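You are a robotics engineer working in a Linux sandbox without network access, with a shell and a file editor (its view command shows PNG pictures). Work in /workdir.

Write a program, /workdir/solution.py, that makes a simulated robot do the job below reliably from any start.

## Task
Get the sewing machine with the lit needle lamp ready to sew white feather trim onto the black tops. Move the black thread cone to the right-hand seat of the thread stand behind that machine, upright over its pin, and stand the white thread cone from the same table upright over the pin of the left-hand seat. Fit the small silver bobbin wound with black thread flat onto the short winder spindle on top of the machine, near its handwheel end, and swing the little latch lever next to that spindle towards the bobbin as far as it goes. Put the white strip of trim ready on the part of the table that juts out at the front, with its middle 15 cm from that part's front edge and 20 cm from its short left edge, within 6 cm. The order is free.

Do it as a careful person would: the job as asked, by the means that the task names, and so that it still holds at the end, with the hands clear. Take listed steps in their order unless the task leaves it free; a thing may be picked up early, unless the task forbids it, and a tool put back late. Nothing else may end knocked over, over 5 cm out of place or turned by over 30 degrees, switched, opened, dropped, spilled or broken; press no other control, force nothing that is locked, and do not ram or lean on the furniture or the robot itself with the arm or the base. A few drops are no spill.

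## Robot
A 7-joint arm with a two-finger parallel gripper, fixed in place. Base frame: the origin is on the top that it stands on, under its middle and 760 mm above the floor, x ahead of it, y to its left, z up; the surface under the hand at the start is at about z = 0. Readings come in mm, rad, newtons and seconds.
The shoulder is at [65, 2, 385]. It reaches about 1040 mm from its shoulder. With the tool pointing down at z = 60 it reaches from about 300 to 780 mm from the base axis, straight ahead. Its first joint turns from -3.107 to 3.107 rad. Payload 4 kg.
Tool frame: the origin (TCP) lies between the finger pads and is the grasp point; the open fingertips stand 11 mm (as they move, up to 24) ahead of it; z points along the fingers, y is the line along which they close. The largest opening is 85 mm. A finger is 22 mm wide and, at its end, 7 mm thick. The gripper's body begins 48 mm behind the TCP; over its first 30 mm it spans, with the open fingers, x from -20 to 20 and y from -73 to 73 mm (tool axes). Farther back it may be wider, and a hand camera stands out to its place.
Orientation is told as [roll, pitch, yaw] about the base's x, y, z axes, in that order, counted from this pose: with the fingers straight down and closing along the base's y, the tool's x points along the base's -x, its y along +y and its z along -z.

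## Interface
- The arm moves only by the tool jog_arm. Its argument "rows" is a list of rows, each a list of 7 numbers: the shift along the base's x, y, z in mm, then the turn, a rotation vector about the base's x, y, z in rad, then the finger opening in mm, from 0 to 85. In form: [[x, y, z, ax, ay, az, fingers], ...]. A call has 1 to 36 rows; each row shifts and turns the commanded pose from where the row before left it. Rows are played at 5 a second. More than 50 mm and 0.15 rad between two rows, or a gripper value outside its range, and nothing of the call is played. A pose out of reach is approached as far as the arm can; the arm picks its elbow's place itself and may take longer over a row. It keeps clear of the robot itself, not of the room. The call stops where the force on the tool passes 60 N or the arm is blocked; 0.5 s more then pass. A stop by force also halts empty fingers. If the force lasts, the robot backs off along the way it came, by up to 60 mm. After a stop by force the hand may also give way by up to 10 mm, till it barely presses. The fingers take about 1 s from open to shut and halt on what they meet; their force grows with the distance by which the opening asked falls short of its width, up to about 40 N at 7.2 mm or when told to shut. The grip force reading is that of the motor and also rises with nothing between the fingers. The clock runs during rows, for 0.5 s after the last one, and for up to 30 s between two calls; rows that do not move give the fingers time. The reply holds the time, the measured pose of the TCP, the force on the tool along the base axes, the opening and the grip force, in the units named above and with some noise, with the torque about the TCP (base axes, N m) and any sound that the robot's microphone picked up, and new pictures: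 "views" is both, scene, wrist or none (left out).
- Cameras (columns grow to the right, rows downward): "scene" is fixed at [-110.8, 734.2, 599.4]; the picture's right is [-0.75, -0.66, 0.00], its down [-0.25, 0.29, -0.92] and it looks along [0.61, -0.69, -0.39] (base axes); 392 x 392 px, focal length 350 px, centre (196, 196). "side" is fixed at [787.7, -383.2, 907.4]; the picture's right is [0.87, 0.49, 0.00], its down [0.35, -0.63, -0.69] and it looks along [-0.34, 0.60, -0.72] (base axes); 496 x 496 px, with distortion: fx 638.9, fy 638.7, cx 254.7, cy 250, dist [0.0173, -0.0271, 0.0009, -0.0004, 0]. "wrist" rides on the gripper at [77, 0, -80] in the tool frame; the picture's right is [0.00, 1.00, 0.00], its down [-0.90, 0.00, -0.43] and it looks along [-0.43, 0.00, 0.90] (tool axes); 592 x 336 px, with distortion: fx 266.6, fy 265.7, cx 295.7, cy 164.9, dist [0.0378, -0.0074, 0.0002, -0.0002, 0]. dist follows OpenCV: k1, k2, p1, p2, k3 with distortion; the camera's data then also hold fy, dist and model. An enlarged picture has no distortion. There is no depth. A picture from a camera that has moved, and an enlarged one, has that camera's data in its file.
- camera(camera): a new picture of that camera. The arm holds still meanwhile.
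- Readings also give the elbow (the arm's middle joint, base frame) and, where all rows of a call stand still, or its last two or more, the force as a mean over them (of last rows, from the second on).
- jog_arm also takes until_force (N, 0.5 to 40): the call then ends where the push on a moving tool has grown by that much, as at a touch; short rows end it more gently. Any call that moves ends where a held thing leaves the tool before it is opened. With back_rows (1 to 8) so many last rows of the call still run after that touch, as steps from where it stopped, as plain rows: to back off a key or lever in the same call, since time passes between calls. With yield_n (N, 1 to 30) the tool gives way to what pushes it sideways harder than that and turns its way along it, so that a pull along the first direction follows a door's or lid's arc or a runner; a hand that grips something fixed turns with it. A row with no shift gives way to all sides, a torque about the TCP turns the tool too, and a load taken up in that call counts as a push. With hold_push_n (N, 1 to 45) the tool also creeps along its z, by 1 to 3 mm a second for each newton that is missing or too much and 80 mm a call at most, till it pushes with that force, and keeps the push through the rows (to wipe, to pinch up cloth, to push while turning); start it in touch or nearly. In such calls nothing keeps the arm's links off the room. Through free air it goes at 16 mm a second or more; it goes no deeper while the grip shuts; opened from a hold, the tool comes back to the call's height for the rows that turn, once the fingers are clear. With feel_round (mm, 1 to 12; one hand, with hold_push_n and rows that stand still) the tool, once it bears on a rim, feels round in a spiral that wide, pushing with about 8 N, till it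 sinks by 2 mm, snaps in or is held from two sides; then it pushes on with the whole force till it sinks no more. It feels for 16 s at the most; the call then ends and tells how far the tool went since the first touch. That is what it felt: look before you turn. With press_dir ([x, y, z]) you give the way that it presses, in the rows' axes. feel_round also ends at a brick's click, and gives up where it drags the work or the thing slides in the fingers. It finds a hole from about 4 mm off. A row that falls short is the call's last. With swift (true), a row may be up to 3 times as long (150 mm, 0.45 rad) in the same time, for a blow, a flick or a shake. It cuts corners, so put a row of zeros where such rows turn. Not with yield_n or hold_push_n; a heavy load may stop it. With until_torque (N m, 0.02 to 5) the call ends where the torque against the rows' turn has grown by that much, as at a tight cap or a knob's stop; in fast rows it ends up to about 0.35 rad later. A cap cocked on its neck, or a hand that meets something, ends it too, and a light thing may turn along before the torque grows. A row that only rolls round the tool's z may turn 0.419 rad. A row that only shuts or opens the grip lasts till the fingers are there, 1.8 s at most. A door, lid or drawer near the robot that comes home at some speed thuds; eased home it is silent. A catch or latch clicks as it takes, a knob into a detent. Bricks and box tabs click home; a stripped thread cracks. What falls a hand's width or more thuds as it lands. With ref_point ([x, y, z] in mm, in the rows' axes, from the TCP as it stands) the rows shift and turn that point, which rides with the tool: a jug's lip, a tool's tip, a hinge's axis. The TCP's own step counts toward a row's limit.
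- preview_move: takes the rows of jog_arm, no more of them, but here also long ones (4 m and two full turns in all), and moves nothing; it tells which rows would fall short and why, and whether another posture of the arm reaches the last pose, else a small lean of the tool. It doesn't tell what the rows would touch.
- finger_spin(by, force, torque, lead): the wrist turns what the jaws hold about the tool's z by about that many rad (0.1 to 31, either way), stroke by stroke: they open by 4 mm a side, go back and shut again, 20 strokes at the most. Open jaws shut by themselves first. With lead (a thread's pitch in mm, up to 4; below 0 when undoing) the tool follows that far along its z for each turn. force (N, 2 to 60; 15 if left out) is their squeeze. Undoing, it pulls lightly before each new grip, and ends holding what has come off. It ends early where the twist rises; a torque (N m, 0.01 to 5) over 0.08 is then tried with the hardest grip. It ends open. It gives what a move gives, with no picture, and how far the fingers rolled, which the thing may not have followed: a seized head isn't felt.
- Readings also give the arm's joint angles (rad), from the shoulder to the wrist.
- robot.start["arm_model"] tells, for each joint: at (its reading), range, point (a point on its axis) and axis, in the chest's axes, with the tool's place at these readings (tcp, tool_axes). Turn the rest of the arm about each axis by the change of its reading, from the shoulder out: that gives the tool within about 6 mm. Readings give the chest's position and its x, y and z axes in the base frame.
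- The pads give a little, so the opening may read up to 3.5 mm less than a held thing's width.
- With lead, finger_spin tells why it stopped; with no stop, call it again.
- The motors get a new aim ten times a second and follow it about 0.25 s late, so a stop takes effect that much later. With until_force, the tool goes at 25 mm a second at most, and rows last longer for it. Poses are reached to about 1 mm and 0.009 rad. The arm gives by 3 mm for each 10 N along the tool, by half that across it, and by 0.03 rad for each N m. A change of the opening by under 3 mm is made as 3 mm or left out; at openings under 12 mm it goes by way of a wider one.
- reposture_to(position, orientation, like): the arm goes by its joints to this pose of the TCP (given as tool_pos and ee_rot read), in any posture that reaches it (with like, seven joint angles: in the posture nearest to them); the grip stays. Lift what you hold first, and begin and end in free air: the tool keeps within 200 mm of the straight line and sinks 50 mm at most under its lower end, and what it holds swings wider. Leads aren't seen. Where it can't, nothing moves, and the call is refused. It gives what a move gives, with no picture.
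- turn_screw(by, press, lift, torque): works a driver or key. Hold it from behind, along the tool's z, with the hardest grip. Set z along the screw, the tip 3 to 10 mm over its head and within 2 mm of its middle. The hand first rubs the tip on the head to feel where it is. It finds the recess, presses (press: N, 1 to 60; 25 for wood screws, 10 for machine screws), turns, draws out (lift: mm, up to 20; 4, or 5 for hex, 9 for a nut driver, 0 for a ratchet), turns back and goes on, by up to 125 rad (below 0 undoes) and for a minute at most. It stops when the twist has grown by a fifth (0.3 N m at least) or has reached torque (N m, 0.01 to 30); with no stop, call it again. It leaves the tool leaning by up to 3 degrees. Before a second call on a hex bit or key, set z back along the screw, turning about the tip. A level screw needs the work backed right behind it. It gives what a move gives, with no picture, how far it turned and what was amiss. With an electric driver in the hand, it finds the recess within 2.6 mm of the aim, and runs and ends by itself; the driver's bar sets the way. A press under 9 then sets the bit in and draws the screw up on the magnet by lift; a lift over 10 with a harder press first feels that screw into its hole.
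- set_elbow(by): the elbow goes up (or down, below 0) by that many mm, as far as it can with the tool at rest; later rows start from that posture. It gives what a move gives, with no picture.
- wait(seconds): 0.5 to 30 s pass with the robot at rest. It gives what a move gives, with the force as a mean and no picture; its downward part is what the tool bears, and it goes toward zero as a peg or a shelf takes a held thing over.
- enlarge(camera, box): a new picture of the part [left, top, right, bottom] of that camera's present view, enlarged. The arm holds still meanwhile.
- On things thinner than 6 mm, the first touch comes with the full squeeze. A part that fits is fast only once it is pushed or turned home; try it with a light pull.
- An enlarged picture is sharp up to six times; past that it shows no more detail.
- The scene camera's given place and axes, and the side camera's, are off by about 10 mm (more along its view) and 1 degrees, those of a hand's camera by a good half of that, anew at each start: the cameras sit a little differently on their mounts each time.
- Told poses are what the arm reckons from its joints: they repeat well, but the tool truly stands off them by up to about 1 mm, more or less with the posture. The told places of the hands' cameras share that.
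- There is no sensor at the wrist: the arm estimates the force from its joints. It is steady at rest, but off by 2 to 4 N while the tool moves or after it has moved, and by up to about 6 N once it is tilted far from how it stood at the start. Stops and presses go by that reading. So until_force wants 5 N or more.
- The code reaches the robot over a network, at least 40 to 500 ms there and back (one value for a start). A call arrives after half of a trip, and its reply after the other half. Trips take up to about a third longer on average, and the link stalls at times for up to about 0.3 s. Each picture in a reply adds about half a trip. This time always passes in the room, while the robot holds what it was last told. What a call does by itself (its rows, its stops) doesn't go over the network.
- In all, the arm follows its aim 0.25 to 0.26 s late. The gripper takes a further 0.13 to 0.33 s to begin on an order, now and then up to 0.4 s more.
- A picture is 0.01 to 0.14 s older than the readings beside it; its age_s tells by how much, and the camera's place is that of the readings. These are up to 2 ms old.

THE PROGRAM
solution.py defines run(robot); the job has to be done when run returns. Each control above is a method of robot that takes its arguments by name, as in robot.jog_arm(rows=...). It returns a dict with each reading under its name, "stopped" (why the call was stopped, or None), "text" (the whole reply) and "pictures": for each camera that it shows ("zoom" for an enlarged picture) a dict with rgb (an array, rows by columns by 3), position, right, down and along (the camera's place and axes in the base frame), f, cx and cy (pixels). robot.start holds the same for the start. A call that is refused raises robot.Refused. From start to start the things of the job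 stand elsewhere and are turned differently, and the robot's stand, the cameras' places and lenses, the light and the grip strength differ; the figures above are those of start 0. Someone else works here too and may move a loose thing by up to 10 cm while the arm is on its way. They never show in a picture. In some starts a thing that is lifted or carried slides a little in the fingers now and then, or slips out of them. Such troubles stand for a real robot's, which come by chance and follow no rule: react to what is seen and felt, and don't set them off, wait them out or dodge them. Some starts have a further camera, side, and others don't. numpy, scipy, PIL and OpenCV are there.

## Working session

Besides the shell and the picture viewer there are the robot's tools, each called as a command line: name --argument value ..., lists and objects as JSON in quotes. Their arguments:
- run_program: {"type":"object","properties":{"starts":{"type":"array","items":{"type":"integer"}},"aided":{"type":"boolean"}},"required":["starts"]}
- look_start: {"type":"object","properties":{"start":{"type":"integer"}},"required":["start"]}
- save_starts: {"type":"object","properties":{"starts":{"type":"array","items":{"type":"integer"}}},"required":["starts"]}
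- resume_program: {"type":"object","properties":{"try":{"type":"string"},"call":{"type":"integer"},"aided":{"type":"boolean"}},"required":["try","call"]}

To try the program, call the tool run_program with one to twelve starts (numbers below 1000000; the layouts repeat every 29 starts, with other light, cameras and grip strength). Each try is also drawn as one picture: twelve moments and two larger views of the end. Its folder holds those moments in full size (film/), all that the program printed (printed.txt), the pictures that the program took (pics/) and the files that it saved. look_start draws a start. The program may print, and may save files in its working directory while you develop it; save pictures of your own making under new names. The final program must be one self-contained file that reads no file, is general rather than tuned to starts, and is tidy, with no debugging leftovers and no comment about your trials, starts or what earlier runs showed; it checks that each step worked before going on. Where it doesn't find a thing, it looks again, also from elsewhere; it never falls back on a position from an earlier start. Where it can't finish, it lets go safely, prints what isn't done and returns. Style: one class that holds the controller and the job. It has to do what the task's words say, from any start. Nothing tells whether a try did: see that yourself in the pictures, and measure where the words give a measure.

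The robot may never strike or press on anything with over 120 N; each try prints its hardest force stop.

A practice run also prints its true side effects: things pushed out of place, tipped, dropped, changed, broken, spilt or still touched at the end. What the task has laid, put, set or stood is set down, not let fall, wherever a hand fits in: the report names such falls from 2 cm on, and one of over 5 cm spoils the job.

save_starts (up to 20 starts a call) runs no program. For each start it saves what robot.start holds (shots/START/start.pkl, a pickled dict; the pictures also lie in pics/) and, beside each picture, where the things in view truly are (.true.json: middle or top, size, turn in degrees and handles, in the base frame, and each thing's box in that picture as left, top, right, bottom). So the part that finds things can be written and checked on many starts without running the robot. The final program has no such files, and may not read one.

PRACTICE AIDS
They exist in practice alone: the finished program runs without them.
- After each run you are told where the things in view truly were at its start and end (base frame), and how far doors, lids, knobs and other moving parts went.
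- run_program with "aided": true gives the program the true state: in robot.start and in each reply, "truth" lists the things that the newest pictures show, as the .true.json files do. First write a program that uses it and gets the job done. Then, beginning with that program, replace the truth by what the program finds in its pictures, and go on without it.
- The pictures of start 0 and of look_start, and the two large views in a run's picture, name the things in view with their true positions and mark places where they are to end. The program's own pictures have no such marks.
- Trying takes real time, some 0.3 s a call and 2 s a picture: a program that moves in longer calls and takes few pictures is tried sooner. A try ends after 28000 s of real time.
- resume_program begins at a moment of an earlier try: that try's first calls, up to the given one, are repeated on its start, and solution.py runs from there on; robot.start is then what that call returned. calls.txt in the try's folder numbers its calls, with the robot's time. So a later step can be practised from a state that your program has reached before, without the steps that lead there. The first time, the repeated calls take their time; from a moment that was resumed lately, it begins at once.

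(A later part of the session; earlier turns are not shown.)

```bash
cd /workdir && cat src/e_job.py src/z_run.py
```

```text
    # ------------------------------------------------------------------ the workplace

    def find_table(self):
        for shift, yaw in (((0, 0, 0), HOME_YAW), ((40, 90, 30), HOME_YAW), ((-60, 60, 30), HOME_YAW - 30),
                           ((60, -60, 30), HOME_YAW + 20)):
            table = self.table_in(self.look_from(HOME + shift, yaw, -20))
            if table:
                self.facing, self.corner = table
                self.back = heading(self.facing)
                self.left = np.cross(UP, self.back)
                return True
        return False

    def find_winder(self):
        """Finds the bright disc in its dark ring on top of the machine."""
        for from_left, from_front in ((290, 340), (230, 300), (350, 300)):
            views = self.look_from_each([self.on_table(from_left + shift, from_front + shift / 2, 450)
                                         for shift in (-55, 55)], (-3, 10, 20))
            if len(views) < 2:
                continue
            for score, guess in self.sweep_for_rings(views, self.on_table(from_left - 90, from_front + 20), 240, 1.2,
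                                                     np.arange(150.0, 320.0, 6.0), (WINDER_RADIUS, 15), 2):
                if score > 0.45 and self.calibrate_on_winder(guess):
                    return True
        return False

    def calibrate_on_winder(self, guess):
        """Looks at the winder from all round; that gives both its place and the camera's true place on the hand."""
        self.mount, self.winder = np.zeros(6), guess
        sightings = []
        for turn, lean, distance, above in WINDER_VIEWS:
            yaw = yaw_of(guess) + turn
            position = self.viewpoint(self.winder, yaw, lean, distance, above)
            if not self.in_reach(position, yaw, lean):
                continue
            self.move(position, yaw, lean)
            view = self.look_closely(self.winder, 32)
            centre, radius, share = self.fit_circle(view, self.winder, WINDER_RADIUS, 14, outward=-1, contrast=0.1)
            if share > 0.5:
                span = np.linalg.norm(centre - self.lens_pose(view)[0]) * WINDER_RADIUS / radius
                sightings.append((view, self.project(view, centre), span))
                miss = self.adjust_mount(sightings)
            elif not sightings:
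                return False
        return len(sightings) >= 4 and miss < 2.0

    def adjust_mount(self, sightings):
        """Fits the mount and the winder's place to (view, pixel, distance) sightings; gives the worst miss."""
        def misses(values):
            terms = [0.4 * values[:6] / MOUNT_SPREAD]
            for view, pixel, span in sightings:
                origin, along = self.ray(view, pixel, values[:6])
                offset = values[6:] - origin
                terms += [offset - along * (offset @ along), [0.1 * (offset @ along - span)]]
            return np.concatenate(terms)

        fit = least_squares(misses, np.append(self.mount, self.winder), x_scale="jac", loss="soft_l1", f_scale=0.6)
        self.mount, self.winder = fit.x[:6], fit.x[6:]
        return np.linalg.norm(fit.fun[6:].reshape(-1, 4), axis=1).max()

    def look_at_stand(self, shifts=(-110, -210)):
        """Wide views of what stands behind the machine's handwheel end."""
        return self.look_from_each([self.winder + self.left * shift + self.back * 80 + UP * 260 for shift in shifts],
                                   (32, 40))

    def seat_in(self, views, guess):
        """The middle of an empty seat's top near guess, or None."""
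        fits = [(view, self.fit_circle(view, guess, SEAT_RADIUS, 12, contrast=0.02)) for view in views]
        sightings = [(view, self.project(view, centre)) for view, (centre, _, share) in fits if share > 0.65]
        if len(sightings) < 2:
            return None
        seat, miss = self.triangulate(sightings)
        return seat if miss < 3 and np.linalg.norm(seat - guess) < 25 else None

    def find_seats(self):
        """Finds the thread stand's two seats: raised discs side by side, empty or with a cone on them."""
        for shifts in ((-110, -210), (-50, -150), (-170, -270)):
            views = self.look_at_stand(shifts)
            rings = self.sweep_for_rings(views, self.winder + self.back * 220 + self.left * np.mean(shifts), 260, 2.5,
                                         np.arange(150.0, 380.0, 6.0), (SEAT_RADIUS,), 2)
            cones = [cone for cone in self.cones_in(views) if cone.tube[2] > 2 * TUBE_HEIGHT]
            self.last_seen.update({cone.colour: cone.tube for cone in cones})
            seats = [cone.tube - UP * TUBE_HEIGHT for cone in cones] + [ring for score, ring in rings if score > 0.55]
            for pair in itertools.combinations(seats, 2):
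                apart = np.abs(np.array([UP, self.back, self.left]) @ (pair[0] - pair[1]))
                if apart[0] < 20 and apart[1] < 70 and 2 * SEAT_RADIUS < apart[2] < 260:
                    self.seats = dict(zip(("right", "left"), sorted(pair, key=lambda seat: seat @ self.left)))
                    return True
        return False

    def table_spots(self, first=None):
        """Places to search on the table, beginning with the one given."""
        spots = [self.on_table(*spot) for spot in ((280, 140), (470, 200), (110, 150), (-20, 250))]
        return spots if first is None else [first * FLAT] + spots

    # ------------------------------------------------------------------ the cones

    def look_at_cone(self, tube, colour):
        """Looks at a cone from the front with the hand held as it is for gripping it; gives its tube, or None."""
        self.opening = CONE_OPENING
        views = [self.look_from(self.viewpoint(tube, self.facing, CONE_LEAN, 200, 0, aside), self.facing, CONE_LEAN)
                 for aside in (-11, 11)]
        return min(self.upright_cones_in(views, colour), key=lambda other: np.linalg.norm(other - tube), default=None)

    def find_cone(self, colour):
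        """The tube of the upright cone of this colour, as seen from close by. A cone that has fallen is stood up."""
        def guesses():
            if colour in self.last_seen:
                yield self.last_seen[colour]
            for spot in self.table_spots(self.last_seen.get(colour)):
                views = self.look_down_on(spot)
                yield from (tube for tube in self.upright_cones_in(views, colour) if self.is_open(tube, 60))
                lying = self.find_lying_cone(views)
                if lying:
                    self.last_seen[colour] = self.free_place(views) + UP * TUBE_HEIGHT
                    self.stand_up(*lying, self.last_seen[colour] * FLAT)
                    yield self.last_seen[colour]
            yield from (tube for tube in self.upright_cones_in(self.look_at_stand(), colour)
                        if tube[2] > 2 * TUBE_HEIGHT)

        for guess in guesses():
            tube = self.look_at_cone(guess, colour)
            if tube is not None:
                self.last_seen[colour] = tube
                return tube
        raise RuntimeError("it is not to be seen")

    def find_lying_cone(self, views):
        """Looks straight down on the tube ends that these views show; gives a lying cone's middle and yaw, or None."""
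        lying = None
        for _, spot in [end for view in views for end in self.tube_ends_in(view)][:3]:
            for _ in range(2):
                for view in self.look_down_on(lying[0] if lying else spot, shifts=(0,)):
                    lying = self.lying_cone_in(view) or lying
            if lying:
                break
        return lying

    def free_place(self, views):
        """A place in front of the machine that these views show free."""
        spots = [spot for view in views for spot in self.dark_spots_in(view, BOBBIN_HEIGHT)]
        return max((self.on_table(from_left, 150) for from_left in (230, 150, 310)),
                   key=lambda place: min([70] + [level_distance(place, spot) for spot in spots]))

    def stand_up(self, middle, yaw, place):
        """Grips a lying cone across its body, tips it upright in the air and sets it on its foot at place."""
        grip = middle - heading(yaw) * (CONE_GRIP_HEIGHT - CONE_HEIGHT / 2)
        yaw, lean = self.first_in_reach([grip, grip + UP * 70], [(yaw + turn, lean) for turn in (0, 13, -13, 26, -26)
                                                                 for lean in (22, 14, 7, 0)])
        self.opening = WIDE_OPEN
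        self.travel(grip + UP * 70, yaw, lean)
        if self.touch(grip, force=10, step=5):
            raise RuntimeError("the fingers met something on the way down")
        self.grasp(42, 68)
        self.move(grip + UP * 70, step=25)
        self.move(place + UP * CONE_CLEARANCE, lean=0, step=25)
        self.move(place + UP * CONE_CLEARANCE, self.facing - 180)
        self.move(place + UP * CONE_CLEARANCE, lean=max(lean - LYING_CONE_TILT, -86))
        if not self.touch(place + UP * CONE_HEIGHT / 2, step=4):
            raise RuntimeError("its foot did not come down on the table")
        self.release(WIDE_OPEN)
        self.move(self.tcp - self.axes[:, 2] * 60, step=15)
        self.move(self.tcp + UP * 120)
        self.move(place + UP * TRAVEL_HEIGHT, lean=0)

    def is_seated(self, tube, side):
        offset = tube - UP * TUBE_HEIGHT - self.seats[side]
        return np.linalg.norm(offset[:2]) < 14 and abs(offset[2]) < 8

    def measure_seat(self, side):
        """Looks at an empty seat with the hand held as it is for setting a cone down."""
        seat = self.seats[side]
        views = [self.look_from(seat + UP * 180 - self.back * 80 + self.left * shift, self.facing, 20)
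                 for shift in (-45, 45)]
        if any(self.is_seated(cone.tube, side) for cone in self.cones_in(views)):
            raise RuntimeError(f"the {side} seat is not free")
        seat = self.seat_in(views, seat)
        if seat is not None:
            self.seats[side] = seat
        self.seats_seen_free.add(side)

    def pick_cone(self, tube):
        """Grips an upright cone; gives the place of its foot."""
        foot = tube - UP * TUBE_HEIGHT
        self.move(foot + UP * CONE_CLEARANCE, self.facing, CONE_LEAN)
        view = self.look()
        if not any(level_distance(self.on_level(view, seen.pixel, tube[2]), tube) < 7 for seen in self.tubes_in(view)):
            raise RuntimeError("the cone is no longer where it was")
        if self.touch(foot + UP * CONE_GRIP_HEIGHT, force=8, step=5):
            raise RuntimeError("the fingers met something on the way down")
        self.grasp(45, 64)
        return foot

    def hang(self):
        """How far the held cone's foot is below the TCP: as it slides, the fingers close in on its taper."""
        return CONE_GRIP_HEIGHT + max(self.held - self.width, 0) / CONE_TAPER

    def seat_cone(self, colour, side):
        if colour in self.last_seen and self.is_seated(self.last_seen[colour], side):
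            self.seats_seen_free.add(side)
        if side not in self.seats_seen_free:
            self.measure_seat(side)
        tube = self.find_cone(colour)
        if self.is_seated(tube, side):
            return True
        foot, seat = self.pick_cone(tube), self.seats[side]
        clear = SEAT_PIN_HEIGHT + 25
        self.move(foot * FLAT + UP * (seat[2] + clear + CONE_GRIP_HEIGHT), step=30)
        if foot[2] > CONE_HEIGHT:
            self.move(self.tcp - self.back * POLE_DETOUR)
        for spot in (seat - self.back * POLE_DETOUR, seat):
            self.move(spot + UP * (clear + self.hang()))
        for miss in (0, -9 * self.back, 9 * self.back, 9 * self.left, -9 * self.left):
            self.move(seat + miss + UP * (SEAT_PIN_HEIGHT + 12 + self.hang()))
            if self.touch(seat + miss + UP * (self.hang() - 15), step=4) and self.tcp[2] - self.hang() < seat[2] + 9:
                break
            self.move(self.tcp * FLAT + UP * (seat[2] + clear + self.hang()))
        else:
            self.move(self.tcp - self.back * POLE_DETOUR)
            raise RuntimeError("it does not go over the pin")
        self.release(CONE_OPENING - 4)
        self.last_seen[colour] = seat + UP * TUBE_HEIGHT
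        self.move(self.tcp * FLAT + UP * (seat[2] + CONE_CLEARANCE), step=25)
        tube = self.look_at_cone(self.last_seen[colour], colour)
        return tube is not None and self.is_seated(tube, side)

    # ------------------------------------------------------------------ the bobbin and its latch

    def look_for_bobbin(self, guess):
        """What an enlarged picture shows at guess: a flat bobbin, a bobbin on its edge, both or neither."""
        view = self.look_closely(guess, 30)
        return self.bobbin_in(view, guess, 12), self.bobbin_edge_in(view, guess)

    def find_bobbin(self):
        """The bobbin as seen from straight above: its place, and the way of its axle if it stands on its edge."""
        self.opening = WIDE_OPEN
        for spot in self.table_spots(self.last_seen.get("bobbin")):
            guesses = [guess for view in self.look_down_on(spot, shifts=(0,))
                       for guess in self.dark_spots_in(view, BOBBIN_HEIGHT)[:5] if any(self.look_for_bobbin(guess))]
            for guess in guesses:
                self.look_down_on(guess, shifts=(0,))
                flat, on_edge = self.look_for_bobbin(guess)
                if flat or on_edge:
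                    self.last_seen["bobbin"] = guess
                    return on_edge or (flat.top, None)
        raise RuntimeError("it is not to be seen")

    def find_flat_bobbin(self):
        """The middle of the bobbin's top face, once it lies flat where the hand can stand upright over it."""
        for _ in range(3):
            spot, axle = self.find_bobbin()
            if axle is not None:
                self.lay_bobbin_out(spot, yaw_of(axle), 50)
            elif not self.is_open(spot, -65):
                self.lay_bobbin_out(spot, self.facing, 0)
            else:
                return spot
        raise RuntimeError("it does not lie flat on the open table")

    def grip_bobbin(self, spot):
        """Lowers the fingers to both sides of the bobbin at spot and grips it by its rim."""
        height = BOBBIN_GRIP_HEIGHT + (self.lean - BOBBIN_LEAN) / 10
        low = self.tips_at(spot * FLAT + UP * height, self.yaw, self.lean)
        for _ in range(2):
            if self.touch(low, force=8, step=4) and self.tcp[2] > low[2] + 3:
                raise RuntimeError("the fingers met something on the way down")
        self.grasp(17, 24)

    def pick_bobbin(self, top):
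        """Picks the flat bobbin up after two closer looks; gives the middle of its underside in the tool's axes."""
        yaw, lean = self.facing, BOBBIN_LEAN
        self.opening = BOBBIN_OPENING
        for clearance in (60, 18):
            self.travel(self.tips_at(top * FLAT + UP * clearance, yaw, lean), yaw, lean)
            bobbin = self.bobbin_in(self.look_closely(top, 24), top, 12)
            if not bobbin:
                raise RuntimeError("it is no longer where it was")
            self.last_seen["bobbin"] = top = bobbin.top
        self.move(self.tips_at(top * FLAT + UP * 16, yaw, lean))
        self.grip_bobbin(top)
        return self.axes.T @ (top * FLAT - self.tcp)

    def lay_bobbin_out(self, spot, yaw, tilt):
        """Takes the bobbin from spot, tilts it by so much and lays it down on the open middle of the table."""
        place = self.on_table(290, 140)
        yaw = self.facing + wrapped(yaw - self.facing, 180)
        yaw, lean = self.first_in_reach([spot, spot + UP * 150], itertools.product((yaw, yaw - 180), (STEEP_LEAN, 12)))
        self.opening = BOBBIN_OPENING
        self.travel(spot - attitude(yaw, lean)[:, 2] * 170, yaw, lean)
        self.grip_bobbin(spot + heading(yaw) * 4)
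        self.last_seen["bobbin"] = place
        self.move(self.tcp + UP * 10, step=10)
        self.move(self.tips_at(place + UP * 22, yaw, lean), step=20)
        self.move(self.tips_at(place + UP * 22, self.facing, lean - tilt), self.facing, lean - tilt)
        self.touch(self.tcp - UP * 22, step=2)
        self.release(BOBBIN_OPENING)
        self.move(self.tcp + UP * 40)

    def bobbin_in_hand(self, grip):
        """Looks at the held bobbin; gives the middle of its underside in the tool's axes."""
        guess = self.tcp + self.axes @ grip + UP * BOBBIN_HEIGHT
        bobbin = self.bobbin_in(self.look_closely(guess, 16), guess, 7)
        return self.axes.T @ (bobbin.by_size - UP * BOBBIN_HEIGHT - self.tcp) if bobbin else grip

    def bobbin_is_fitted(self):
        """Whether a bobbin's flange shows flat round the spindle, at its height over the winder's disc."""
        yaw, lean = self.facing, BOBBIN_LEAN + 4
        top = self.winder + UP * BOBBIN_HEIGHT
        self.travel(self.viewpoint(top, yaw, lean, 160), yaw, lean)
        centre, radius, share = self.fit_circle(self.look_closely(top, 24), top, BOBBIN_RADIUS, 3, contrast=0.01)
        return share > 0.5 and level_distance(centre, top) < 2.5 and abs(radius - BOBBIN_RADIUS) < 0.5

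    def feel_for_spindle(self, home):
        """Lowers the held bobbin onto the spindle, on which the TCP should get down to home.

        Each place where it lands on the spindle's tip is ruled out, and the likeliest place left is tried next.
        """
        places = self.grid(home, 4, 0.2)
        odds = (4 + ((places - home) @ self.back / 1.2) ** 2 + ((places - home) @ self.left / 0.7) ** 2) ** -3
        for _ in range(25):
            aim = places[np.unravel_index(cv2.GaussianBlur(odds, (0, 0), 2.5).argmax(), odds.shape)]
            self.jog(aim + UP * (SPINDLE_HEIGHT + 5))
            self.touch(aim - UP * 6, step=1.5)
            if self.tcp[2] < home[2] + SPINDLE_HEIGHT / 2:
                return
            odds[np.linalg.norm((places - self.tcp) * FLAT, axis=2) < BOBBIN_PLAY] *= 0.1
            self.jog(self.tcp + UP * 8)
        raise RuntimeError("it does not go onto the spindle")

    def fit_bobbin(self):
        if self.last_seen.get("bobbin") is self.winder and self.bobbin_is_fitted():
            return True
        grip = self.pick_bobbin(self.find_flat_bobbin())
        self.move(self.tcp + UP * 25, step=10)
        grip = self.bobbin_in_hand(grip)
        self.move(self.on_table(290, 200, self.tcp[2]), step=25)
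        self.move(self.tcp * FLAT + UP * (self.winder[2] + 70), step=25)
        self.move(self.winder + UP * (SPINDLE_HEIGHT + 20) - self.axes @ grip, step=25)
        self.feel_for_spindle(self.winder - self.axes @ self.bobbin_in_hand(grip))
        self.release(2 * BOBBIN_RADIUS + 7)
        self.last_seen["bobbin"] = self.winder
        self.move(self.tcp + UP * 50)
        return self.bobbin_is_fitted()

    def find_latch(self):
        self.opening = WIDE_OPEN
        for turn, lean in ((-200, -11), (-135, -14), (-250, -14)):
            yaw = yaw_of(self.winder) + turn
            position = self.viewpoint(self.winder, yaw, lean, 200, 25.5 + lean)
            if self.in_reach(position, yaw, lean):
                self.travel(position, yaw, lean)
                latch = self.latch_in(self.look_closely(self.winder, 55))
                if latch:
                    return latch
        raise RuntimeError("it is not to be seen")

    def swing_latch(self):
        end, way = self.find_latch()
        if self.latch_at_rest is None:
            self.latch_at_rest = yaw_of(way)
        push = np.cross(UP, way) * np.sign(np.cross(UP, way) @ (self.winder - end))
        yaw, lean = yaw_of(push) + 3, BOBBIN_LEAN
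        start = (end - way * 7 - push * 22) * FLAT + UP * (self.winder[2] + 28)
        self.fingers(0)
        self.travel(start + UP * 45, yaw, lean)
        if self.touch(start, force=8):
            raise RuntimeError("the fingers met something beside the latch")
        stopped = self.touch(start + push * 40 - way * 5, force=self.latch_force, step=1.5)
        self.latch_force = min(self.latch_force + 8, 40)
        self.jog(start)
        self.move(start + UP * 50)
        return stopped and abs(wrapped(yaw_of(self.find_latch()[1]) - self.latch_at_rest)) > 16

    # ------------------------------------------------------------------ the trim

    def find_trim(self):
        self.opening = WIDE_OPEN
        for spot in self.table_spots(self.last_seen.get("trim", self.on_table(400, 150))):
            strips = [strip for strip in map(self.trim_in, self.look_down_on(spot, shifts=(-40, 40))) if strip]
            if strips:
                strip = max(strips, key=lambda strip: strip.length)
                self.last_seen["trim"] = strip.middle
                return strip
        raise RuntimeError("it is not to be seen")

    def press_on_trim(self, strip):
        """Sets both fingertips lightly on the strip, apart along it; gives the strip as last seen."""
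        square = self.facing - 45 + wrapped(strip.yaw + 90 - self.facing + 45, 180)
        yaw, lean = self.first_in_reach([strip.spot + UP * 40], [(square + turn, lean) for turn in (0, 180, 25, -25)
                                                                 for lean in (10, 16, 22, 28, 34)])
        self.travel(strip.spot + UP * 170, yaw, lean)
        self.move(strip.spot + UP * 70 - heading(yaw) * 10)
        seen = self.trim_in(self.look())
        if not seen or level_distance(seen.spot, strip.spot) > 40:
            raise RuntimeError("it is no longer where it was")
        self.fingers(TRIM_OPENING)
        low = seen.spot - self.axes @ [FINGER_WIDTH / 2, 0, self.tip_length()]
        self.move(low + UP * 15)
        if not self.touch(low - UP * 8, step=2):
            raise RuntimeError("the fingers did not come down on it")
        return seen

    def lay_trim(self):
        """Slides the trim over the table to its place, and turns it to lie along the front edge."""
        goal, halfway = self.on_table(*TRIM_PLACE), self.on_table(TRIM_PLACE[0] + 100, TRIM_PLACE[1])
        strip = self.find_trim()
        if level_distance(strip.middle, goal) < TRIM_TOLERANCE:
            return True
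        strip = self.press_on_trim(strip)
        grip = self.axes.T @ (strip.middle - self.tcp)
        stages = [(goal, self.facing)]
        if (halfway - strip.middle) @ self.left > 100:
            stages[:0] = [(strip.middle + self.left * 60 - self.back * 20, self.yaw), (halfway, self.yaw)]
        for spot, yaw in stages:
            self.jog((spot - attitude(yaw, self.lean) @ grip) * FLAT + self.tcp * UP, yaw, step=12,
                     hold_push_n=TRIM_PUSH, press_dir=[0, 0, -1])
        self.last_seen["trim"] = goal
        self.move(self.tcp + UP * 60)
        return level_distance(self.find_trim().middle, goal) < TRIM_TOLERANCE

    # ------------------------------------------------------------------ the whole job

    def clear_hand(self):
        """Takes what the hand still holds back the way it came and sets it down; opens the hand and lifts it away."""
        if self.held is not None:
            self.held = None
            for pose in self.trail[:0:-1]:
                self.jog(*pose, step=25)
            self.touch(self.trail[0][0] - UP * 15)
        self.yaw, self.lean = self.angles[0], -self.angles[1]
        self.fingers(min(self.width + 12, WIDE_OPEN))
        self.jog(self.tcp + UP * 80, step=25)
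        self.fingers(WIDE_OPEN)

    def attempt(self, name, step, tries=5):
        """Runs a step until it reports success; each new try begins with an empty hand and a fresh look."""
        for _ in range(tries):
            try:
                if abs(self.joints[2]) > 0.9 or abs(self.joints[4]) > 1.6:
                    self.take_posture()
                if step():
                    return True
                print(f"{name}: not yet as it should be")
            except (RuntimeError, ValueError, self.robot.Refused) as trouble:
                print(f"{name}: {trouble}")
                self.clear_hand()
        return False

    def run(self):
        self.take_posture()
        for name, step in (("the table", self.find_table), ("the winder", self.find_winder),
                           ("the table's corner", self.find_table), ("the thread stand", self.find_seats)):
            if not self.attempt(f"finding {name}", step, 2):
                print(f"Nothing is done: {name} was not found.")
                return
        steps = (("the black cone", lambda: self.seat_cone("black", "right")),
                 ("the white cone", lambda: self.seat_cone("white", "left")),
                 ("the bobbin", self.fit_bobbin), ("the latch", self.swing_latch), ("the trim", self.lay_trim))
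        undone = [name for name, step in steps if not self.attempt(name, step)]
        print("Not done: " + ", ".join(undone) + "." if undone else "The machine is ready.")


def run(robot):
    Job(robot).run()
```

```bash
cd /workdir && cat dev/lg.py dev/dbg.py dev/res.py dev/x4.py dev/mk.sh dev/pv.py; ls runs | tail -15; python dev/lg.py 040_start81 | tail -90
```

```text
import sys,glob,re
# compact view of a run's log: lg.py RUN [t0 t1] [all]
r=glob.glob(f'/workdir/runs/{sys.argv[1]}*')[0]; t0,t1=(float(sys.argv[2]),float(sys.argv[3])) if len(sys.argv)>3 else (0,1e9)
for l in open(r+'/log.txt'):
    t=float(l.split()[0])
    if t0<=t<=t1 and ('all' in sys.argv or not re.search(r' \. .*(move|travel|fingers) \[[^]]*\] w [\d.]+\s*q',l)): print(re.sub(r'\.0\b','',re.sub(' +',' ',l.rstrip())).replace('stopped in row','STOP').replace('the force on the tool changed by as much as was ask','force')[:230])


# ---- development wrapper
import pickle, sys, traceback
class Dbg(Job):
    def __init__(s,robot):
        s.log=[]; s.lines=[]; s.truth=None; s.clock=0; s.ctx=''
        super().__init__(robot)
    def say(s,*a):
        s.lines.append(f'{s.clock:6.1f} '+' '.join(str(np.round(x,1)) if isinstance(x,(np.ndarray,float)) else str(x) for x in a))
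    def read(s,reply):
        s.clock=reply.get('clock',0); s.reply=reply
        st=reply.get('stopped'); who=[f.name for f in traceback.extract_stack()[:-1] if f.name not in('jog','read','<module>','run','attempt','wrapped_')][-2:]
        tr=[(t['name'][:6],t['centre'],t.get('tilt')) for t in reply.get('truth') or [] if t['name'] in('thread cone','bobbin','feather trim') and np.linalg.norm(np.subtract(t['centre'],reply['tool_pos']))<140]
        s.say('  .',*who,reply['tool_pos'],'w',reply['gripper_width'],(st or '')[:70],reply.get('heard') or '',('F',np.round(reply['ft_force']).tolist()) if np.linalg.norm(reply['ft_force'])>7 else '',tr or '','q',' '.join('%.1f'%x for x in reply['joint angles']))
        super().read(reply)
    def as_view(s,p):
        v=super().as_view(p); who=[f.name for f in traceback.extract_stack()[:-1] if f.name not in('look','look_from','<module>','run','attempt','wrapped_','look_closely','guesses')][-1]
        s.log.append(dict(tag=who,pic=dict(p),w=s.width,mount=s.mount.copy(),tcp=s.tcp,axes=s.axes,clock=s.clock,state={k:getattr(s,k,None) for k in('corner','back','left','facing','winder')}))
        s.say('PIC',len(s.log)-1,who); v.index=len(s.log)-1; return v
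def _wrap(name):
    def wrapped_(s,*a,**k):
        r=getattr(Job,name)(s,*a,**k)
        def f(x):
            if isinstance(x,(list,tuple)): return [f(y) for y in x]
            if isinstance(x,SimpleNamespace): return {k:f(v) for k,v in vars(x).items()} if not hasattr(x,'rgb') else x.index
            return np.round(x,2).tolist() if isinstance(x,(np.ndarray,float)) else x
        s.say('=',name,f(r)); return r
    setattr(Dbg,name,wrapped_)
for _n in [n for n in vars(Job) if n.endswith('_in') and n not in('tubes_in',) or n in('sweep_for_rings','adjust_mount','bobbin_is_fitted','bobbin_in_hand')]: _wrap(_n)
def run(robot):
    J=Dbg(robot); t=__import__('time').process_time()
    try: J.run()
    finally:
        J.say('mount',J.mount[:3],np.degrees(J.mount[3:]),'winder',J.winder,'seats',{k:np.round(v,1).tolist() for k,v in J.seats.items()})
        open('log.txt','w').write('\n'.join(J.lines)+'\n'); pickle.dump(J.log,open('log.pkl','wb'))
        print(J.lines[-1],'cpu',round(__import__('time').process_time()-t))
# dev: state restore for resumed runs
def restore(J,run,i=-1):
    L=pickle.load(open(f'/workdir/runs/{run}/log.pkl','rb')); e=L[i]
    for k,x in e['state'].items(): setattr(J,k,x)
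    J.mount=e['mount']
class R:
    def __init__(s,r): s.r=r; s.start=r.camera(camera='wrist'); s.start={**r.start,**s.start}
    def __getattr__(s,k): return getattr(s.r,k)
def finish(J):
    open('log.txt','w').write('\n'.join(J.lines)+'\n'); pickle.dump(J.log,open('log.pkl','wb'))
def run(robot):
    import glob
    J=Dbg(R(robot)); w=[t for t in robot.start.get('truth') or []]
    run=open('/workdir/dev/which.txt').read().strip(); restore(J,run)
    try:
        print(J.attempt('trim',J.lay_trim,2))
    finally: finish(J)
cd /workdir; cat src/[a-z]_*.py > solution.py; [ "$1" = d ] && cat dev/dbg.py >> solution.py; python -m py_compile solution.py && wc -l solution.py
import sys,pickle,cv2,numpy as np,glob
# usage: pv.py run cols scale idx...
r=glob.glob(f'/workdir/runs/{sys.argv[1]}*')[0]; L=pickle.load(open(r+'/log.pkl','rb')); cols=int(sys.argv[2]); sc=float(sys.argv[3]); idx=[]
for a in sys.argv[4:]:
    if '-' in a: x,y=a.split('-'); idx+=list(range(int(x),min(int(y)+1,len(L))))
    else: idx.append(int(a))
w,h=int(592*sc),int(336*sc); M=np.zeros(((len(idx)+cols-1)//cols*h,cols*w,3),np.uint8)
for k,i in enumerate(idx):
    im=cv2.resize(np.ascontiguousarray(L[i]['pic']['rgb'][...,::-1]),(w,h),interpolation=cv2.INTER_AREA); cv2.putText(im,f"{i} {L[i]['tag']}",(4,14),0,0.45,(0,255,255),1); M[k//cols*h:k//cols*h+h,k%cols*w:k%cols*w+w]=im
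cv2.imwrite('/workdir/dev/a.png',M)
038_start33
038_start34
038_start65
038_start70
039_start23
040_start81
040_start82
040_start83
040_start84
040_start85
040_start86
040_start87
040_start88
040_start89
040_start99
 282.7 PIC 86 look_for_bobbin
 282.7 = bobbin_in None
 282.7 = bobbin_edge_in None
 282.7 PIC 87 look_for_bobbin
 282.7 = bobbin_in None
 282.7 = bobbin_edge_in None
 282.7 PIC 88 look_for_bobbin
 282.7 = bobbin_in None
 282.7 = bobbin_edge_in None
 287.1 . _run_code clear_hand [309.7, 166.7, 481] w 85.2 q 0.5 0 0.2 1.6 -0.2 1.6 2
 291.2 PIC 89 look_from_each
 291.2 = dark_spots_in [[470.01, 117.03, 9], [508.55, 241.98, 9], [596.96, 541.58, 9], [577.36, 296.6, 9], [442.11, 201.67, 9], [606.64, 323.91, 9], [556.34, 272.64, 9]]
 291.2 PIC 90 look_for_bobbin
 291.2 = bobbin_in None
 291.2 = bobbin_edge_in None
 291.2 PIC 91 look_for_bobbin
 291.2 = bobbin_in None
 291.2 = bobbin_edge_in None
 291.2 PIC 92 look_for_bobbin
 291.2 = bobbin_in None
 291.2 = bobbin_edge_in None
 291.2 PIC 93 look_for_bobbin
 291.2 = bobbin_in None
 291.2 = bobbin_edge_in None
 291.2 PIC 94 look_for_bobbin
 291.2 = bobbin_in None
 291.2 = bobbin_edge_in None
 296.2 PIC 95 look_from_each
 296.2 = dark_spots_in [[512.92, 246.2, 9], [586.89, 299.88, 9], [603.71, 322.08, 9], [596.37, 310.49, 9], [511.09, 226.4, 9], [609.76, 327.37, 9]]
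 296.2 PIC 96 look_for_bobbin
 296.2 = bobbin_in None
 296.2 = bobbin_edge_in [[517.77, 246.19, 10.5], [-1, 0.03, 0]]
 296.2 PIC 97 look_for_bobbin
 296.2 = bobbin_in None
 296.2 = bobbin_edge_in None
 296.2 PIC 98 look_for_bobbin
 296.2 = bobbin_in None
 296.2 = bobbin_edge_in None
 296.2 PIC 99 look_for_bobbin
 296.2 = bobbin_in None
 296.2 = bobbin_edge_in None
 296.2 PIC 100 look_for_bobbin
 296.2 = bobbin_in None
 296.2 = bobbin_edge_in None
 300.5 PIC 101 look_from_each
 300.5 PIC 102 look_for_bobbin
 300.5 = bobbin_in None
 300.5 = bobbin_edge_in None
 304 PIC 103 look_from_each
 304 = dark_spots_in [[95.07, 211.82, 9], [512.51, 246.1, 9]]
 304 PIC 104 look_for_bobbin
 304 = bobbin_in None
 304 = bobbin_edge_in None
 304 PIC 105 look_for_bobbin
 304 = bobbin_in None
 304 = bobbin_edge_in None
 308.2 . _run_code clear_hand [309.8, 167.3, 480.3] w 85.2 q 0.5 0 0.1 1.6 -0.2 1.6 2
 315.6 . travel move [588.1, 268.4, 334.2] w 85.2 [('bobbin', [626, 289, 227], 180)] q 0.8 0.6 0.5 1.3 -0.3 1.1 -0.2
 315.6 PIC 106 find_latch
 315.6 = latch_in [[613.5, 263.88, 238.16], [-0.71, 0.71, 0]]
 319.3 . swing_latch fingers [587.6, 268.6, 334.3] w 0 [('bobbin', [626, 289, 227], 180)] q 0.8 0.6 0.5 1.3 -0.3 1.1 -0.2
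 325.7 . swing_latch travel [603.5, 242.7, 339.8] w 0 [('bobbin', [626, 289, 227], 180)] q 0.9 0.8 1 1.2 -0.7 1.4 -2.2
 326.6 . travel move [602.8, 243.9, 299.6] w 0 [('bobbin', [626, 289, 227], 180)] q 0.9 0.8 1 1.3 -0.8 1.3 -2.2
 330.4 . swing_latch touch [602.5, 243.6, 255.2] w 0 [('bobbin', [626, 289, 227], 180)] q 0.9 0.9 1 1.4 -0.8 1.2 -2.1
 334.8 . swing_latch touch [616, 253.7, 254.9] w 0 STOP 18: force click [('bobbin', [626, 289, 227], 180)] q 0.8 0.9 1 1.3 -0.8 1.2 -2.2
 335.7 . _run_code swing_latch [603.4, 244, 255.1] w 0 [('bobbin', [626, 289, 227], 180)] q 0.9 0.9 1 1.4 -0.8 1.2 -2.1
 336.9 . swing_latch move [603.3, 243.4, 305.4] w 0 [('bobbin', [626, 289, 227], 180)] q 0.9 0.8 1 1.3 -0.8 1.3 -2.2
 338.3 . find_latch travel [603.1, 242.9, 340] w 62.4 [('bobbin', [626, 289, 227], 180)] q 0.9 0.8 1 1.2 -0.7 1.4 -2.2
 343.9 . travel move [588, 268, 333.8] w 85.2 [('bobbin', [626, 289, 227], 180)] q 0.8 0.6 0.5 1.3 -0.3 1.1 -0.3
 343.9 PIC 107 find_latch
 343.9 = latch_in [[624.15, 269.86, 238.16], [-0.39, 0.92, 0]]
 350.2 PIC 108 look_from_each
 351.9 PIC 109 look_from_each
 351.9 = trim_in {'middle': [205.19, 145.34, 0], 'spot': [203.5, 143.65, 0], 'yaw': 135.64, 'length': 230.55, 'weight': np.float32(76.93554)}
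 351.9 = trim_in {'middle': [202.14, 147.41, 0], 'spot': [201.16, 145.76, 0], 'yaw': 135.25, 'length': 217.8, 'weight': np.float32(74.217575)}
 360.6 . press_on_trim move [210, 151.1, 69.5] w 85.2 [('feathe', [212, 141, 1], None)] q 0.8 0.8 0.1 2.3 -0.1 0.5 0.1
 360.6 PIC 110 press_on_trim
 360.6 = trim_in {'middle': [204.52, 144.73, 0], 'spot': [202.46, 144.12, 0], 'yaw': 135.68, 'length': 233.38, 'weight': np.float32(95.2943)}
 363.1 . press_on_trim fingers [210.2, 151.5, 70.4] w 50.4 [('feathe', [212, 141, 1], None)] q 0.8 0.8 0.1 2.3 -0.1 0.4 0.1
 364 . press_on_trim move [200.5, 141.6, 38.8] w 50.4 [('feathe', [212, 141, 1], None)] q 0.8 0.9 0 2.3 -0.1 0.3 0.1
 366.8 . press_on_trim touch [200.8, 142.9, 24.5] w 50.4 STOP 10: force [('feathe', [212, 142, 1], None)] q 0.8 1 0 2.3 -0.1 0.3 0.1
 368.7 . _run_code lay_trim [228.8, 199.4, 24.2] w 50.8 ('F', [-3, -1, 7]) [('feathe', [240, 198, 1], None)] q 0.9 1 0 2.1 -0.1 0.5 0
 372.9 . _run_code lay_trim [377.4, 335.4, 24.3] w 50.8 [('feathe', [388, 334, 1], None)] q 0.8 1.1 0.1 1.3 -0.1 1 0
 376.2 . _run_code lay_trim [453.4, 403.7, 24.2] w 50.8 [('feathe', [455, 414, 1], None)] q 1 1.1 -0 1.3 0.6 0.8 0.9
 377.4 . lay_trim move [451.9, 402, 80.9] w 50.4 [('feathe', [456, 415, 1], None)] q 1 1 -0.1 1.4 0.6 0.9 1
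 382.8 PIC 111 look_from_each
 384.3 PIC 112 look_from_each
 384.3 = trim_in {'middle': [455.19, 413.79, 0], 'spot': [456.45, 412.63, 0], 'yaw': 41.41, 'length': 243.83, 'weight': np.float32(69.13642)}
 384.3 = trim_in {'middle': [455.23, 413.55, 0], 'spot': [456.4, 412.4, 0], 'yaw': 41.4, 'length': 242.33, 'weight': np.float32(67.38672)}
 384.3 mount [ -1.1 -1.6 -10.5] [0.3 0.2 0.1] winder [647.9 271.5 227.2] seats {'right': [583.6, -68.2, 260.4], 'left': [725.5, 30.6, 259.9]}
```

```bash
cd /workdir && grep -n "bobbin" runs/040_start81/log.txt | head -3 | cut -c1-200; python dev/lg.py 040_start81 120 200 all | grep -v "dark_spots" | cut -c1-190 | tail -60; cat runs/040_start81/printed.txt
```

```text
114: 132.0 PIC 30 look_for_bobbin
115: 132.0 = bobbin_in {'top': [478.7, 369.74, 9.0], 'by_size': [486.5, 368.93, -24.56]}
116: 132.0 = bobbin_edge_in None
 132 = bobbin_in None
 132 = bobbin_edge_in None
 132 PIC 33 look_for_bobbin
 132 = bobbin_in None
 132 = bobbin_edge_in None
 132 PIC 34 look_for_bobbin
 132 = bobbin_in None
 132 = bobbin_edge_in None
 136.8 . travel move [491, 355.9, 399.8] w 85.2 q 0.6 0.7 0.2 1 -0.4 1.6 1.9
 136.8 PIC 35 look_from_each
 136.8 PIC 36 look_for_bobbin
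 136.8 = bobbin_in {'top': [478.29, 369.77, 9], 'by_size': [480.9, 367.37, -39.06]}
 136.8 = bobbin_edge_in None
 139.1 . pick_bobbin travel [476, 371.2, 340.2] w 36 q 1 0.7 0.4 1.2 -0.1 1.3 1.7
 141.1 . travel move [475.6, 373.1, 83.4] w 36 [('bobbin', [478, 371, 5], 0)] q 1 1 0.3 1.4 -0.2 0.7 1.7
 141.1 PIC 37 pick_bobbin
 141.1 = bobbin_in {'top': [480.07, 369.61, 9], 'by_size': [481.36, 368.35, 6.24]}
 142.6 . pick_bobbin travel [477.3, 371.9, 83.5] w 36 [('bobbin', [478, 371, 5], 0)] q 1 1 0.3 1.4 -0.2 0.7 1.7
 143.7 . travel move [477.8, 371.8, 41.7] w 36 [('bobbin', [478, 371, 5], 0)] q 1 1.1 0.3 1.4 -0.2 0.7 1.7
 143.7 PIC 38 pick_bobbin
 143.7 = bobbin_in {'top': [479.73, 369.19, 9], 'by_size': [480.53, 368.4, 7.72]}
 145.3 . pick_bobbin move [478, 371.5, 39] w 36 [('bobbin', [478, 371, 5], 0)] q 1 1.1 0.3 1.4 -0.2 0.7 1.7
 146.6 . grip_bobbin touch [477, 370.8, 28.2] w 36 [('bobbin', [478, 371, 5], 0)] q 1 1.1 0.3 1.4 -0.2 0.6 1.7
 147.7 . grip_bobbin touch [477.4, 371.7, 27] w 36 [('bobbin', [478, 371, 5], 0)] q 0.9 1.1 0.3 1.4 -0.2 0.6 1.7
 149.4 . grasp fingers [477.5, 371.7, 27.3] w 19.6 [('bobbin', [478, 371, 5], 0)] q 0.9 1.1 0.3 1.4 -0.2 0.6 1.7
 150.8 . fit_bobbin move [477.7, 371.3, 52.2] w 19.6 [('bobbin', [479, 370, 30], 0)] q 1 1 0.3 1.4 -0.2 0.7 1.7
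 150.8 PIC 39 bobbin_in_hand
 150.8 = bobbin_in {'top': [480.8, 368.94, 33.93], 'by_size': [480.03, 369.7, 34.98]}
 150.8 = bobbin_in_hand [0.99, 0.59, 26.35]
 153.6 . fit_bobbin move [423, 308.2, 51.7] w 19.6 [('bobbin', [424, 307, 29], 0)] q 1 0.9 0.3 1.8 -0.2 0.5 1.7
 156.3 . fit_bobbin move [422.6, 308.1, 297.3] w 19.6 [('bobbin', [424, 307, 275], 0)] q 1 0.5 0.4 1.6 -0.1 1.1 1.7
 159.2 . fit_bobbin move [645.5, 273.4, 282.9] w 19.6 [('bobbin', [646, 273, 261], 2)] q 0.6 0.9 0.3 0.9 -0.1 1.3 2
 159.2 PIC 40 bobbin_in_hand
 159.2 = bobbin_in {'top': [648.57, 270.79, 265.67], 'by_size': [649.12, 270.25, 264.91]}
 159.2 = bobbin_in_hand [-1.03, 0.32, 27.39]
 160.7 . fit_bobbin feel_for_spindle [644.1, 274.6, 271] w 19.6 [('bobbin', [645, 274, 249], 2)] q 0.6 0.9 0.3 0.9 -0.1 1.3 2
 163.4 . feel_for_spindle touch [645.3, 275.2, 263.8] w 19.6 STOP 10: force [('bobbin', [646, 274, 242], 2)] q 0.6 0.9 0.4 0.9 -0.2 1.3 2
 164.4 . fit_bobbin feel_for_spindle [644.6, 274.7, 271.8] w 19.6 [('bobbin', [645, 274, 250], 2)] q 0.6 0.9 0.4 0.9 -0.2 1.3 2
 165.3 . fit_bobbin feel_for_spindle [644.7, 274.7, 269.8] w 19.6 [('bobbin', [645, 274, 248], 2)] q 0.6 0.9 0.4 0.9 -0.2 1.3 2
 167.8 . feel_for_spindle touch [644.7, 275, 263.6] w 19.6 STOP 9: forcee [('bobbin', [645, 274, 242], 2)] q 0.6 0.9 0.4 0.9 -0.1 1.3 2
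 168.8 . fit_bobbin feel_for_spindle [644.4, 274.7, 272] w 19.6 [('bobbin', [645, 274, 250], 2)] q 0.6 0.9 0.4 0.9 -0.1 1.3 2
 169.7 . fit_bobbin feel_for_spindle [642.9, 275.1, 269.4] w 19.6 [('bobbin', [644, 275, 247], 2)] q 0.6 0.9 0.3 0.9 -0.2 1.3 2
 172.2 . feel_for_spindle touch [644.9, 275, 263.7] w 19.6 STOP 9: forcee [('bobbin', [646, 274, 242], 2)] q 0.6 0.9 0.3 0.9 -0.1 1.3 2
 173.3 . fit_bobbin feel_for_spindle [644.2, 274.8, 271.8] w 19.6 [('bobbin', [645, 274, 250], 2)] q 0.6 0.9 0.3 0.9 -0.1 1.3 2
 174.2 . fit_bobbin feel_for_spindle [643.7, 274.4, 269.6] w 19.6 [('bobbin', [645, 274, 248], 2)] q 0.6 0.9 0.3 0.9 -0.1 1.3 2
 176.6 . feel_for_spindle touch [644, 274.9, 263.5] w 19.6 STOP 8: forcee [('bobbin', [645, 274, 242], 2)] q 0.6 0.9 0.3 0.9 -0.1 1.3 2
 177.5 . fit_bobbin feel_for_spindle [643.2, 274.6, 271.2] w 19.6 [('bobbin', [644, 274, 249], 2)] q 0.6 0.9 0.3 0.9 -0.1 1.3 2
 178.5 . fit_bobbin feel_for_spindle [644.8, 274, 270.2] w 19.6 [('bobbin', [646, 273, 248], 2)] q 0.6 0.9 0.3 0.9 -0.1 1.3 2
 181 . feel_for_spindle touch [645.4, 274.6, 263.4] w 19.6 STOP 9: forcee [('bobbin', [646, 274, 242], 2)] q 0.6 0.9 0.3 0.9 -0.1 1.3 2
 182 . fit_bobbin feel_for_spindle [645, 273.5, 271.9] w 19.6 [('bobbin', [646, 273, 250], 2)] q 0.6 0.9 0.3 0.9 -0.1 1.3 2
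 183.1 . fit_bobbin feel_for_spindle [644.2, 274.9, 269.1] w 19.6 [('bobbin', [645, 274, 247], 2)] q 0.6 0.9 0.3 0.9 -0.1 1.3 2
 185.5 . feel_for_spindle touch [644.2, 274.6, 263.5] w 19.6 STOP 8: forcee [('bobbin', [645, 274, 242], 1)] q 0.6 0.9 0.3 0.9 -0.1 1.3 2
 187.2 . fit_bobbin feel_for_spindle [644, 273.9, 272.4] w 19.6 [('bobbin', [645, 273, 251], 2)] q 0.6 0.9 0.3 0.9 -0.1 1.3 2
 188.1 . fit_bobbin feel_for_spindle [645.3, 273.5, 270.1] w 19.6 [('bobbin', [646, 273, 248], 2)] q 0.6 0.9 0.3 0.9 -0.1 1.3 2
 190.8 . feel_for_spindle touch [645.9, 274.2, 263.5] w 19.6 STOP 9: forcee [('bobbin', [647, 274, 242], 2)] q 0.6 0.9 0.3 0.9 -0.1 1.3 2
 192.5 . fit_bobbin feel_for_spindle [644.9, 273.6, 270.6] w 19.6 [('bobbin', [646, 273, 249], 1)] q 0.6 0.9 0.3 0.9 -0.1 1.3 2
 193.5 . fit_bobbin feel_for_spindle [644.8, 273.6, 270.1] w 19.6 [('bobbin', [646, 273, 248], 1)] q 0.6 0.9 0.3 0.9 -0.1 1.3 2
 195.9 . feel_for_spindle touch [645, 274.1, 263.5] w 19.2 STOP 8: forcee [('bobbin', [646, 273, 242], 1)] q 0.6 0.9 0.3 0.9 -0.1 1.3 2
 196.9 . fit_bobbin feel_for_spindle [644.7, 274, 271.3] w 19.2 [('bobbin', [645, 273, 249], 2)] q 0.6 0.9 0.3 0.9 -0.1 1.3 2
 197.8 . fit_bobbin feel_for_spindle [643.2, 275, 270.6] w 19.2 [('bobbin', [644, 274, 249], 1)] q 0.6 0.9 0.3 0.9 -0.1 1.3 2
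the bobbin: it slipped out of the fingers
the bobbin: it is not to be seen
the bobbin: it is not to be seen
the bobbin: it is not to be seen
the bobbin: it is not to be seen
Not done: the bobbin.
 384.3 mount [ -1.1  -1.6 -10.5] [0.3 0.2 0.1] winder [647.9 271.5 227.2] seats {'right': [583.6, -68.2, 260.4], 'left': [725.5, 30.6, 259.9]} cpu 17
```

```bash
cd /workdir && python dev/lg.py 040_start81 197 250 all | grep -v "dark_spots\|PIC\|= bobbin_in None\|edge_in None" | cut -c1-190 | head -50; python dev/pv.py 040_start81 2 1 39 40 106 107
```

```text
 197.8 . fit_bobbin feel_for_spindle [643.2, 275, 270.6] w 19.2 [('bobbin', [644, 274, 249], 1)] q 0.6 0.9 0.3 0.9 -0.1 1.3 2
 200.4 . feel_for_spindle touch [644.1, 275.4, 263.4] w 19.2 STOP 9: forcee [('bobbin', [645, 275, 242], 1)] q 0.6 0.9 0.3 0.9 -0.1 1.3 2
 201.3 . fit_bobbin feel_for_spindle [642.8, 275, 270.8] w 19.2 [('bobbin', [644, 274, 249], 1)] q 0.6 0.9 0.3 0.9 -0.1 1.3 2
 202.3 . fit_bobbin feel_for_spindle [643.6, 275.9, 270.8] w 19.2 [('bobbin', [644, 275, 249], 1)] q 0.6 0.9 0.3 0.9 -0.1 1.3 1.9
 205 . feel_for_spindle touch [644.1, 276.3, 263.4] w 19.2 STOP 10: force [('bobbin', [645, 275, 242], 1)] q 0.6 0.9 0.3 0.9 -0.1 1.3 1.9
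 206 . fit_bobbin feel_for_spindle [643.1, 276.1, 271.9] w 19.2 [('bobbin', [644, 275, 250], 1)] q 0.6 0.9 0.3 0.9 -0.1 1.3 1.9
 207.1 . fit_bobbin feel_for_spindle [642.7, 274.9, 269.3] w 19.2 [('bobbin', [643, 274, 248], 1)] q 0.6 0.9 0.3 0.9 -0.1 1.3 1.9
 209.5 . feel_for_spindle touch [643.7, 275.7, 263.3] w 19.2 STOP 9: forcee [('bobbin', [644, 275, 242], 1)] q 0.6 0.9 0.3 0.9 -0.1 1.3 1.9
 210.5 . fit_bobbin feel_for_spindle [642.8, 274.4, 271.3] w 19.2 [('bobbin', [644, 274, 250], 1)] q 0.6 0.9 0.3 0.9 -0.1 1.3 1.9
 211.4 . fit_bobbin feel_for_spindle [644.2, 273.8, 269.9] w 19.2 [('bobbin', [645, 273, 248], 1)] q 0.6 0.9 0.3 0.9 -0.1 1.3 1.9
 214 . feel_for_spindle touch [644.9, 274.7, 263.4] w 19.2 STOP 9: forcee [('bobbin', [646, 274, 242], 1)] q 0.6 0.9 0.3 0.9 -0.1 1.3 1.9
 214.9 . fit_bobbin feel_for_spindle [644.3, 274, 270.7] w 19.2 [('bobbin', [645, 273, 249], 1)] q 0.6 0.9 0.3 0.9 -0.1 1.3 1.9
 215.9 . fit_bobbin feel_for_spindle [644.2, 274.2, 270.6] w 19.2 [('bobbin', [645, 273, 249], 1)] q 0.6 0.9 0.3 0.9 -0.1 1.3 1.9
 218.5 . feel_for_spindle touch [644.6, 273.8, 263.5] w 19.2 STOP 9: forcee [('bobbin', [645, 273, 242], 1)] q 0.6 0.9 0.3 0.9 -0.1 1.3 1.9
 219.4 . fit_bobbin feel_for_spindle [644.1, 273.5, 270.5] w 19.2 [('bobbin', [645, 273, 249], 1)] q 0.6 0.9 0.3 0.9 -0.1 1.3 1.9
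 220.4 . fit_bobbin feel_for_spindle [642.9, 275.5, 270.6] w 19.2 [('bobbin', [644, 275, 249], 1)] q 0.6 0.9 0.3 0.9 -0.1 1.3 1.9
 223 . feel_for_spindle touch [643.6, 275.7, 263.3] w 19.2 STOP 9: forcee [('bobbin', [645, 275, 242], 1)] q 0.6 0.9 0.3 1 -0.1 1.3 1.9
 223.9 . fit_bobbin feel_for_spindle [643.3, 275.4, 271.7] w 19.2 [('bobbin', [644, 275, 250], 1)] q 0.6 0.9 0.3 0.9 -0.1 1.3 1.9
 224.9 . fit_bobbin feel_for_spindle [642.5, 274.5, 270.2] w 19.2 [('bobbin', [643, 274, 248], 1)] q 0.6 0.9 0.3 0.9 -0.1 1.3 1.9
 227.5 . feel_for_spindle touch [643.3, 274.6, 263.2] w 19.2 STOP 9: forcee [('bobbin', [644, 274, 242], 1)] q 0.6 0.9 0.3 0.9 -0.1 1.3 1.9
 228.5 . fit_bobbin feel_for_spindle [642.6, 274.5, 271] w 18 [('bobbin', [626, 289, 227], 179)] q 0.6 0.9 0.3 0.9 -0.1 1.3 1.9
 229.1 . fit_bobbin feel_for_spindle [642.3, 274.3, 271.1] w 0 STOP 1: the held thing left the tool; the commanded pose is [('bobbin', [626, 289, 227], 180)] q 0.6 0.9 0.3 0.9 -0.1 1.3 1.9
 230.6 . clear_hand fingers [642.3, 274.2, 271.1] w 12 [('bobbin', [626, 289, 227], 180)] q 0.6 0.9 0.3 0.9 -0.1 1.3 1.9
 232.3 . _run_code clear_hand [641.9, 274.2, 350.8] w 12 [('bobbin', [626, 289, 227], 180)] q 0.6 0.9 0.3 0.7 -0.1 1.5 1.9
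 234.7 . clear_hand fingers [642, 274.3, 351] w 85.2 [('bobbin', [626, 289, 227], 180)] q 0.6 0.9 0.3 0.7 -0.1 1.5 1.9
 236.4 . travel move [493.4, 354.9, 400.4] w 85.2 q 0.6 0.7 0.1 1 -0.3 1.6 1.9
 236.4 = bobbin_edge_in [[515.64, 251.88, 10.5], [-0.99, 0.12, 0]]
 241.2 . travel move [526.2, 236, 399.8] w 85.2 q 0.4 0.6 0.1 1.1 -0.3 1.6 2.1
 244.4 . travel move [401.9, 343.4, 400] w 85.2 q 0.7 0.4 0.1 1.3 -0.3 1.4 1.8
 249.1 . travel move [308.7, 167.2, 400.2] w 85.2 q 0.5 0.1 0.1 1.8 -0.3 1.4 2.1
```

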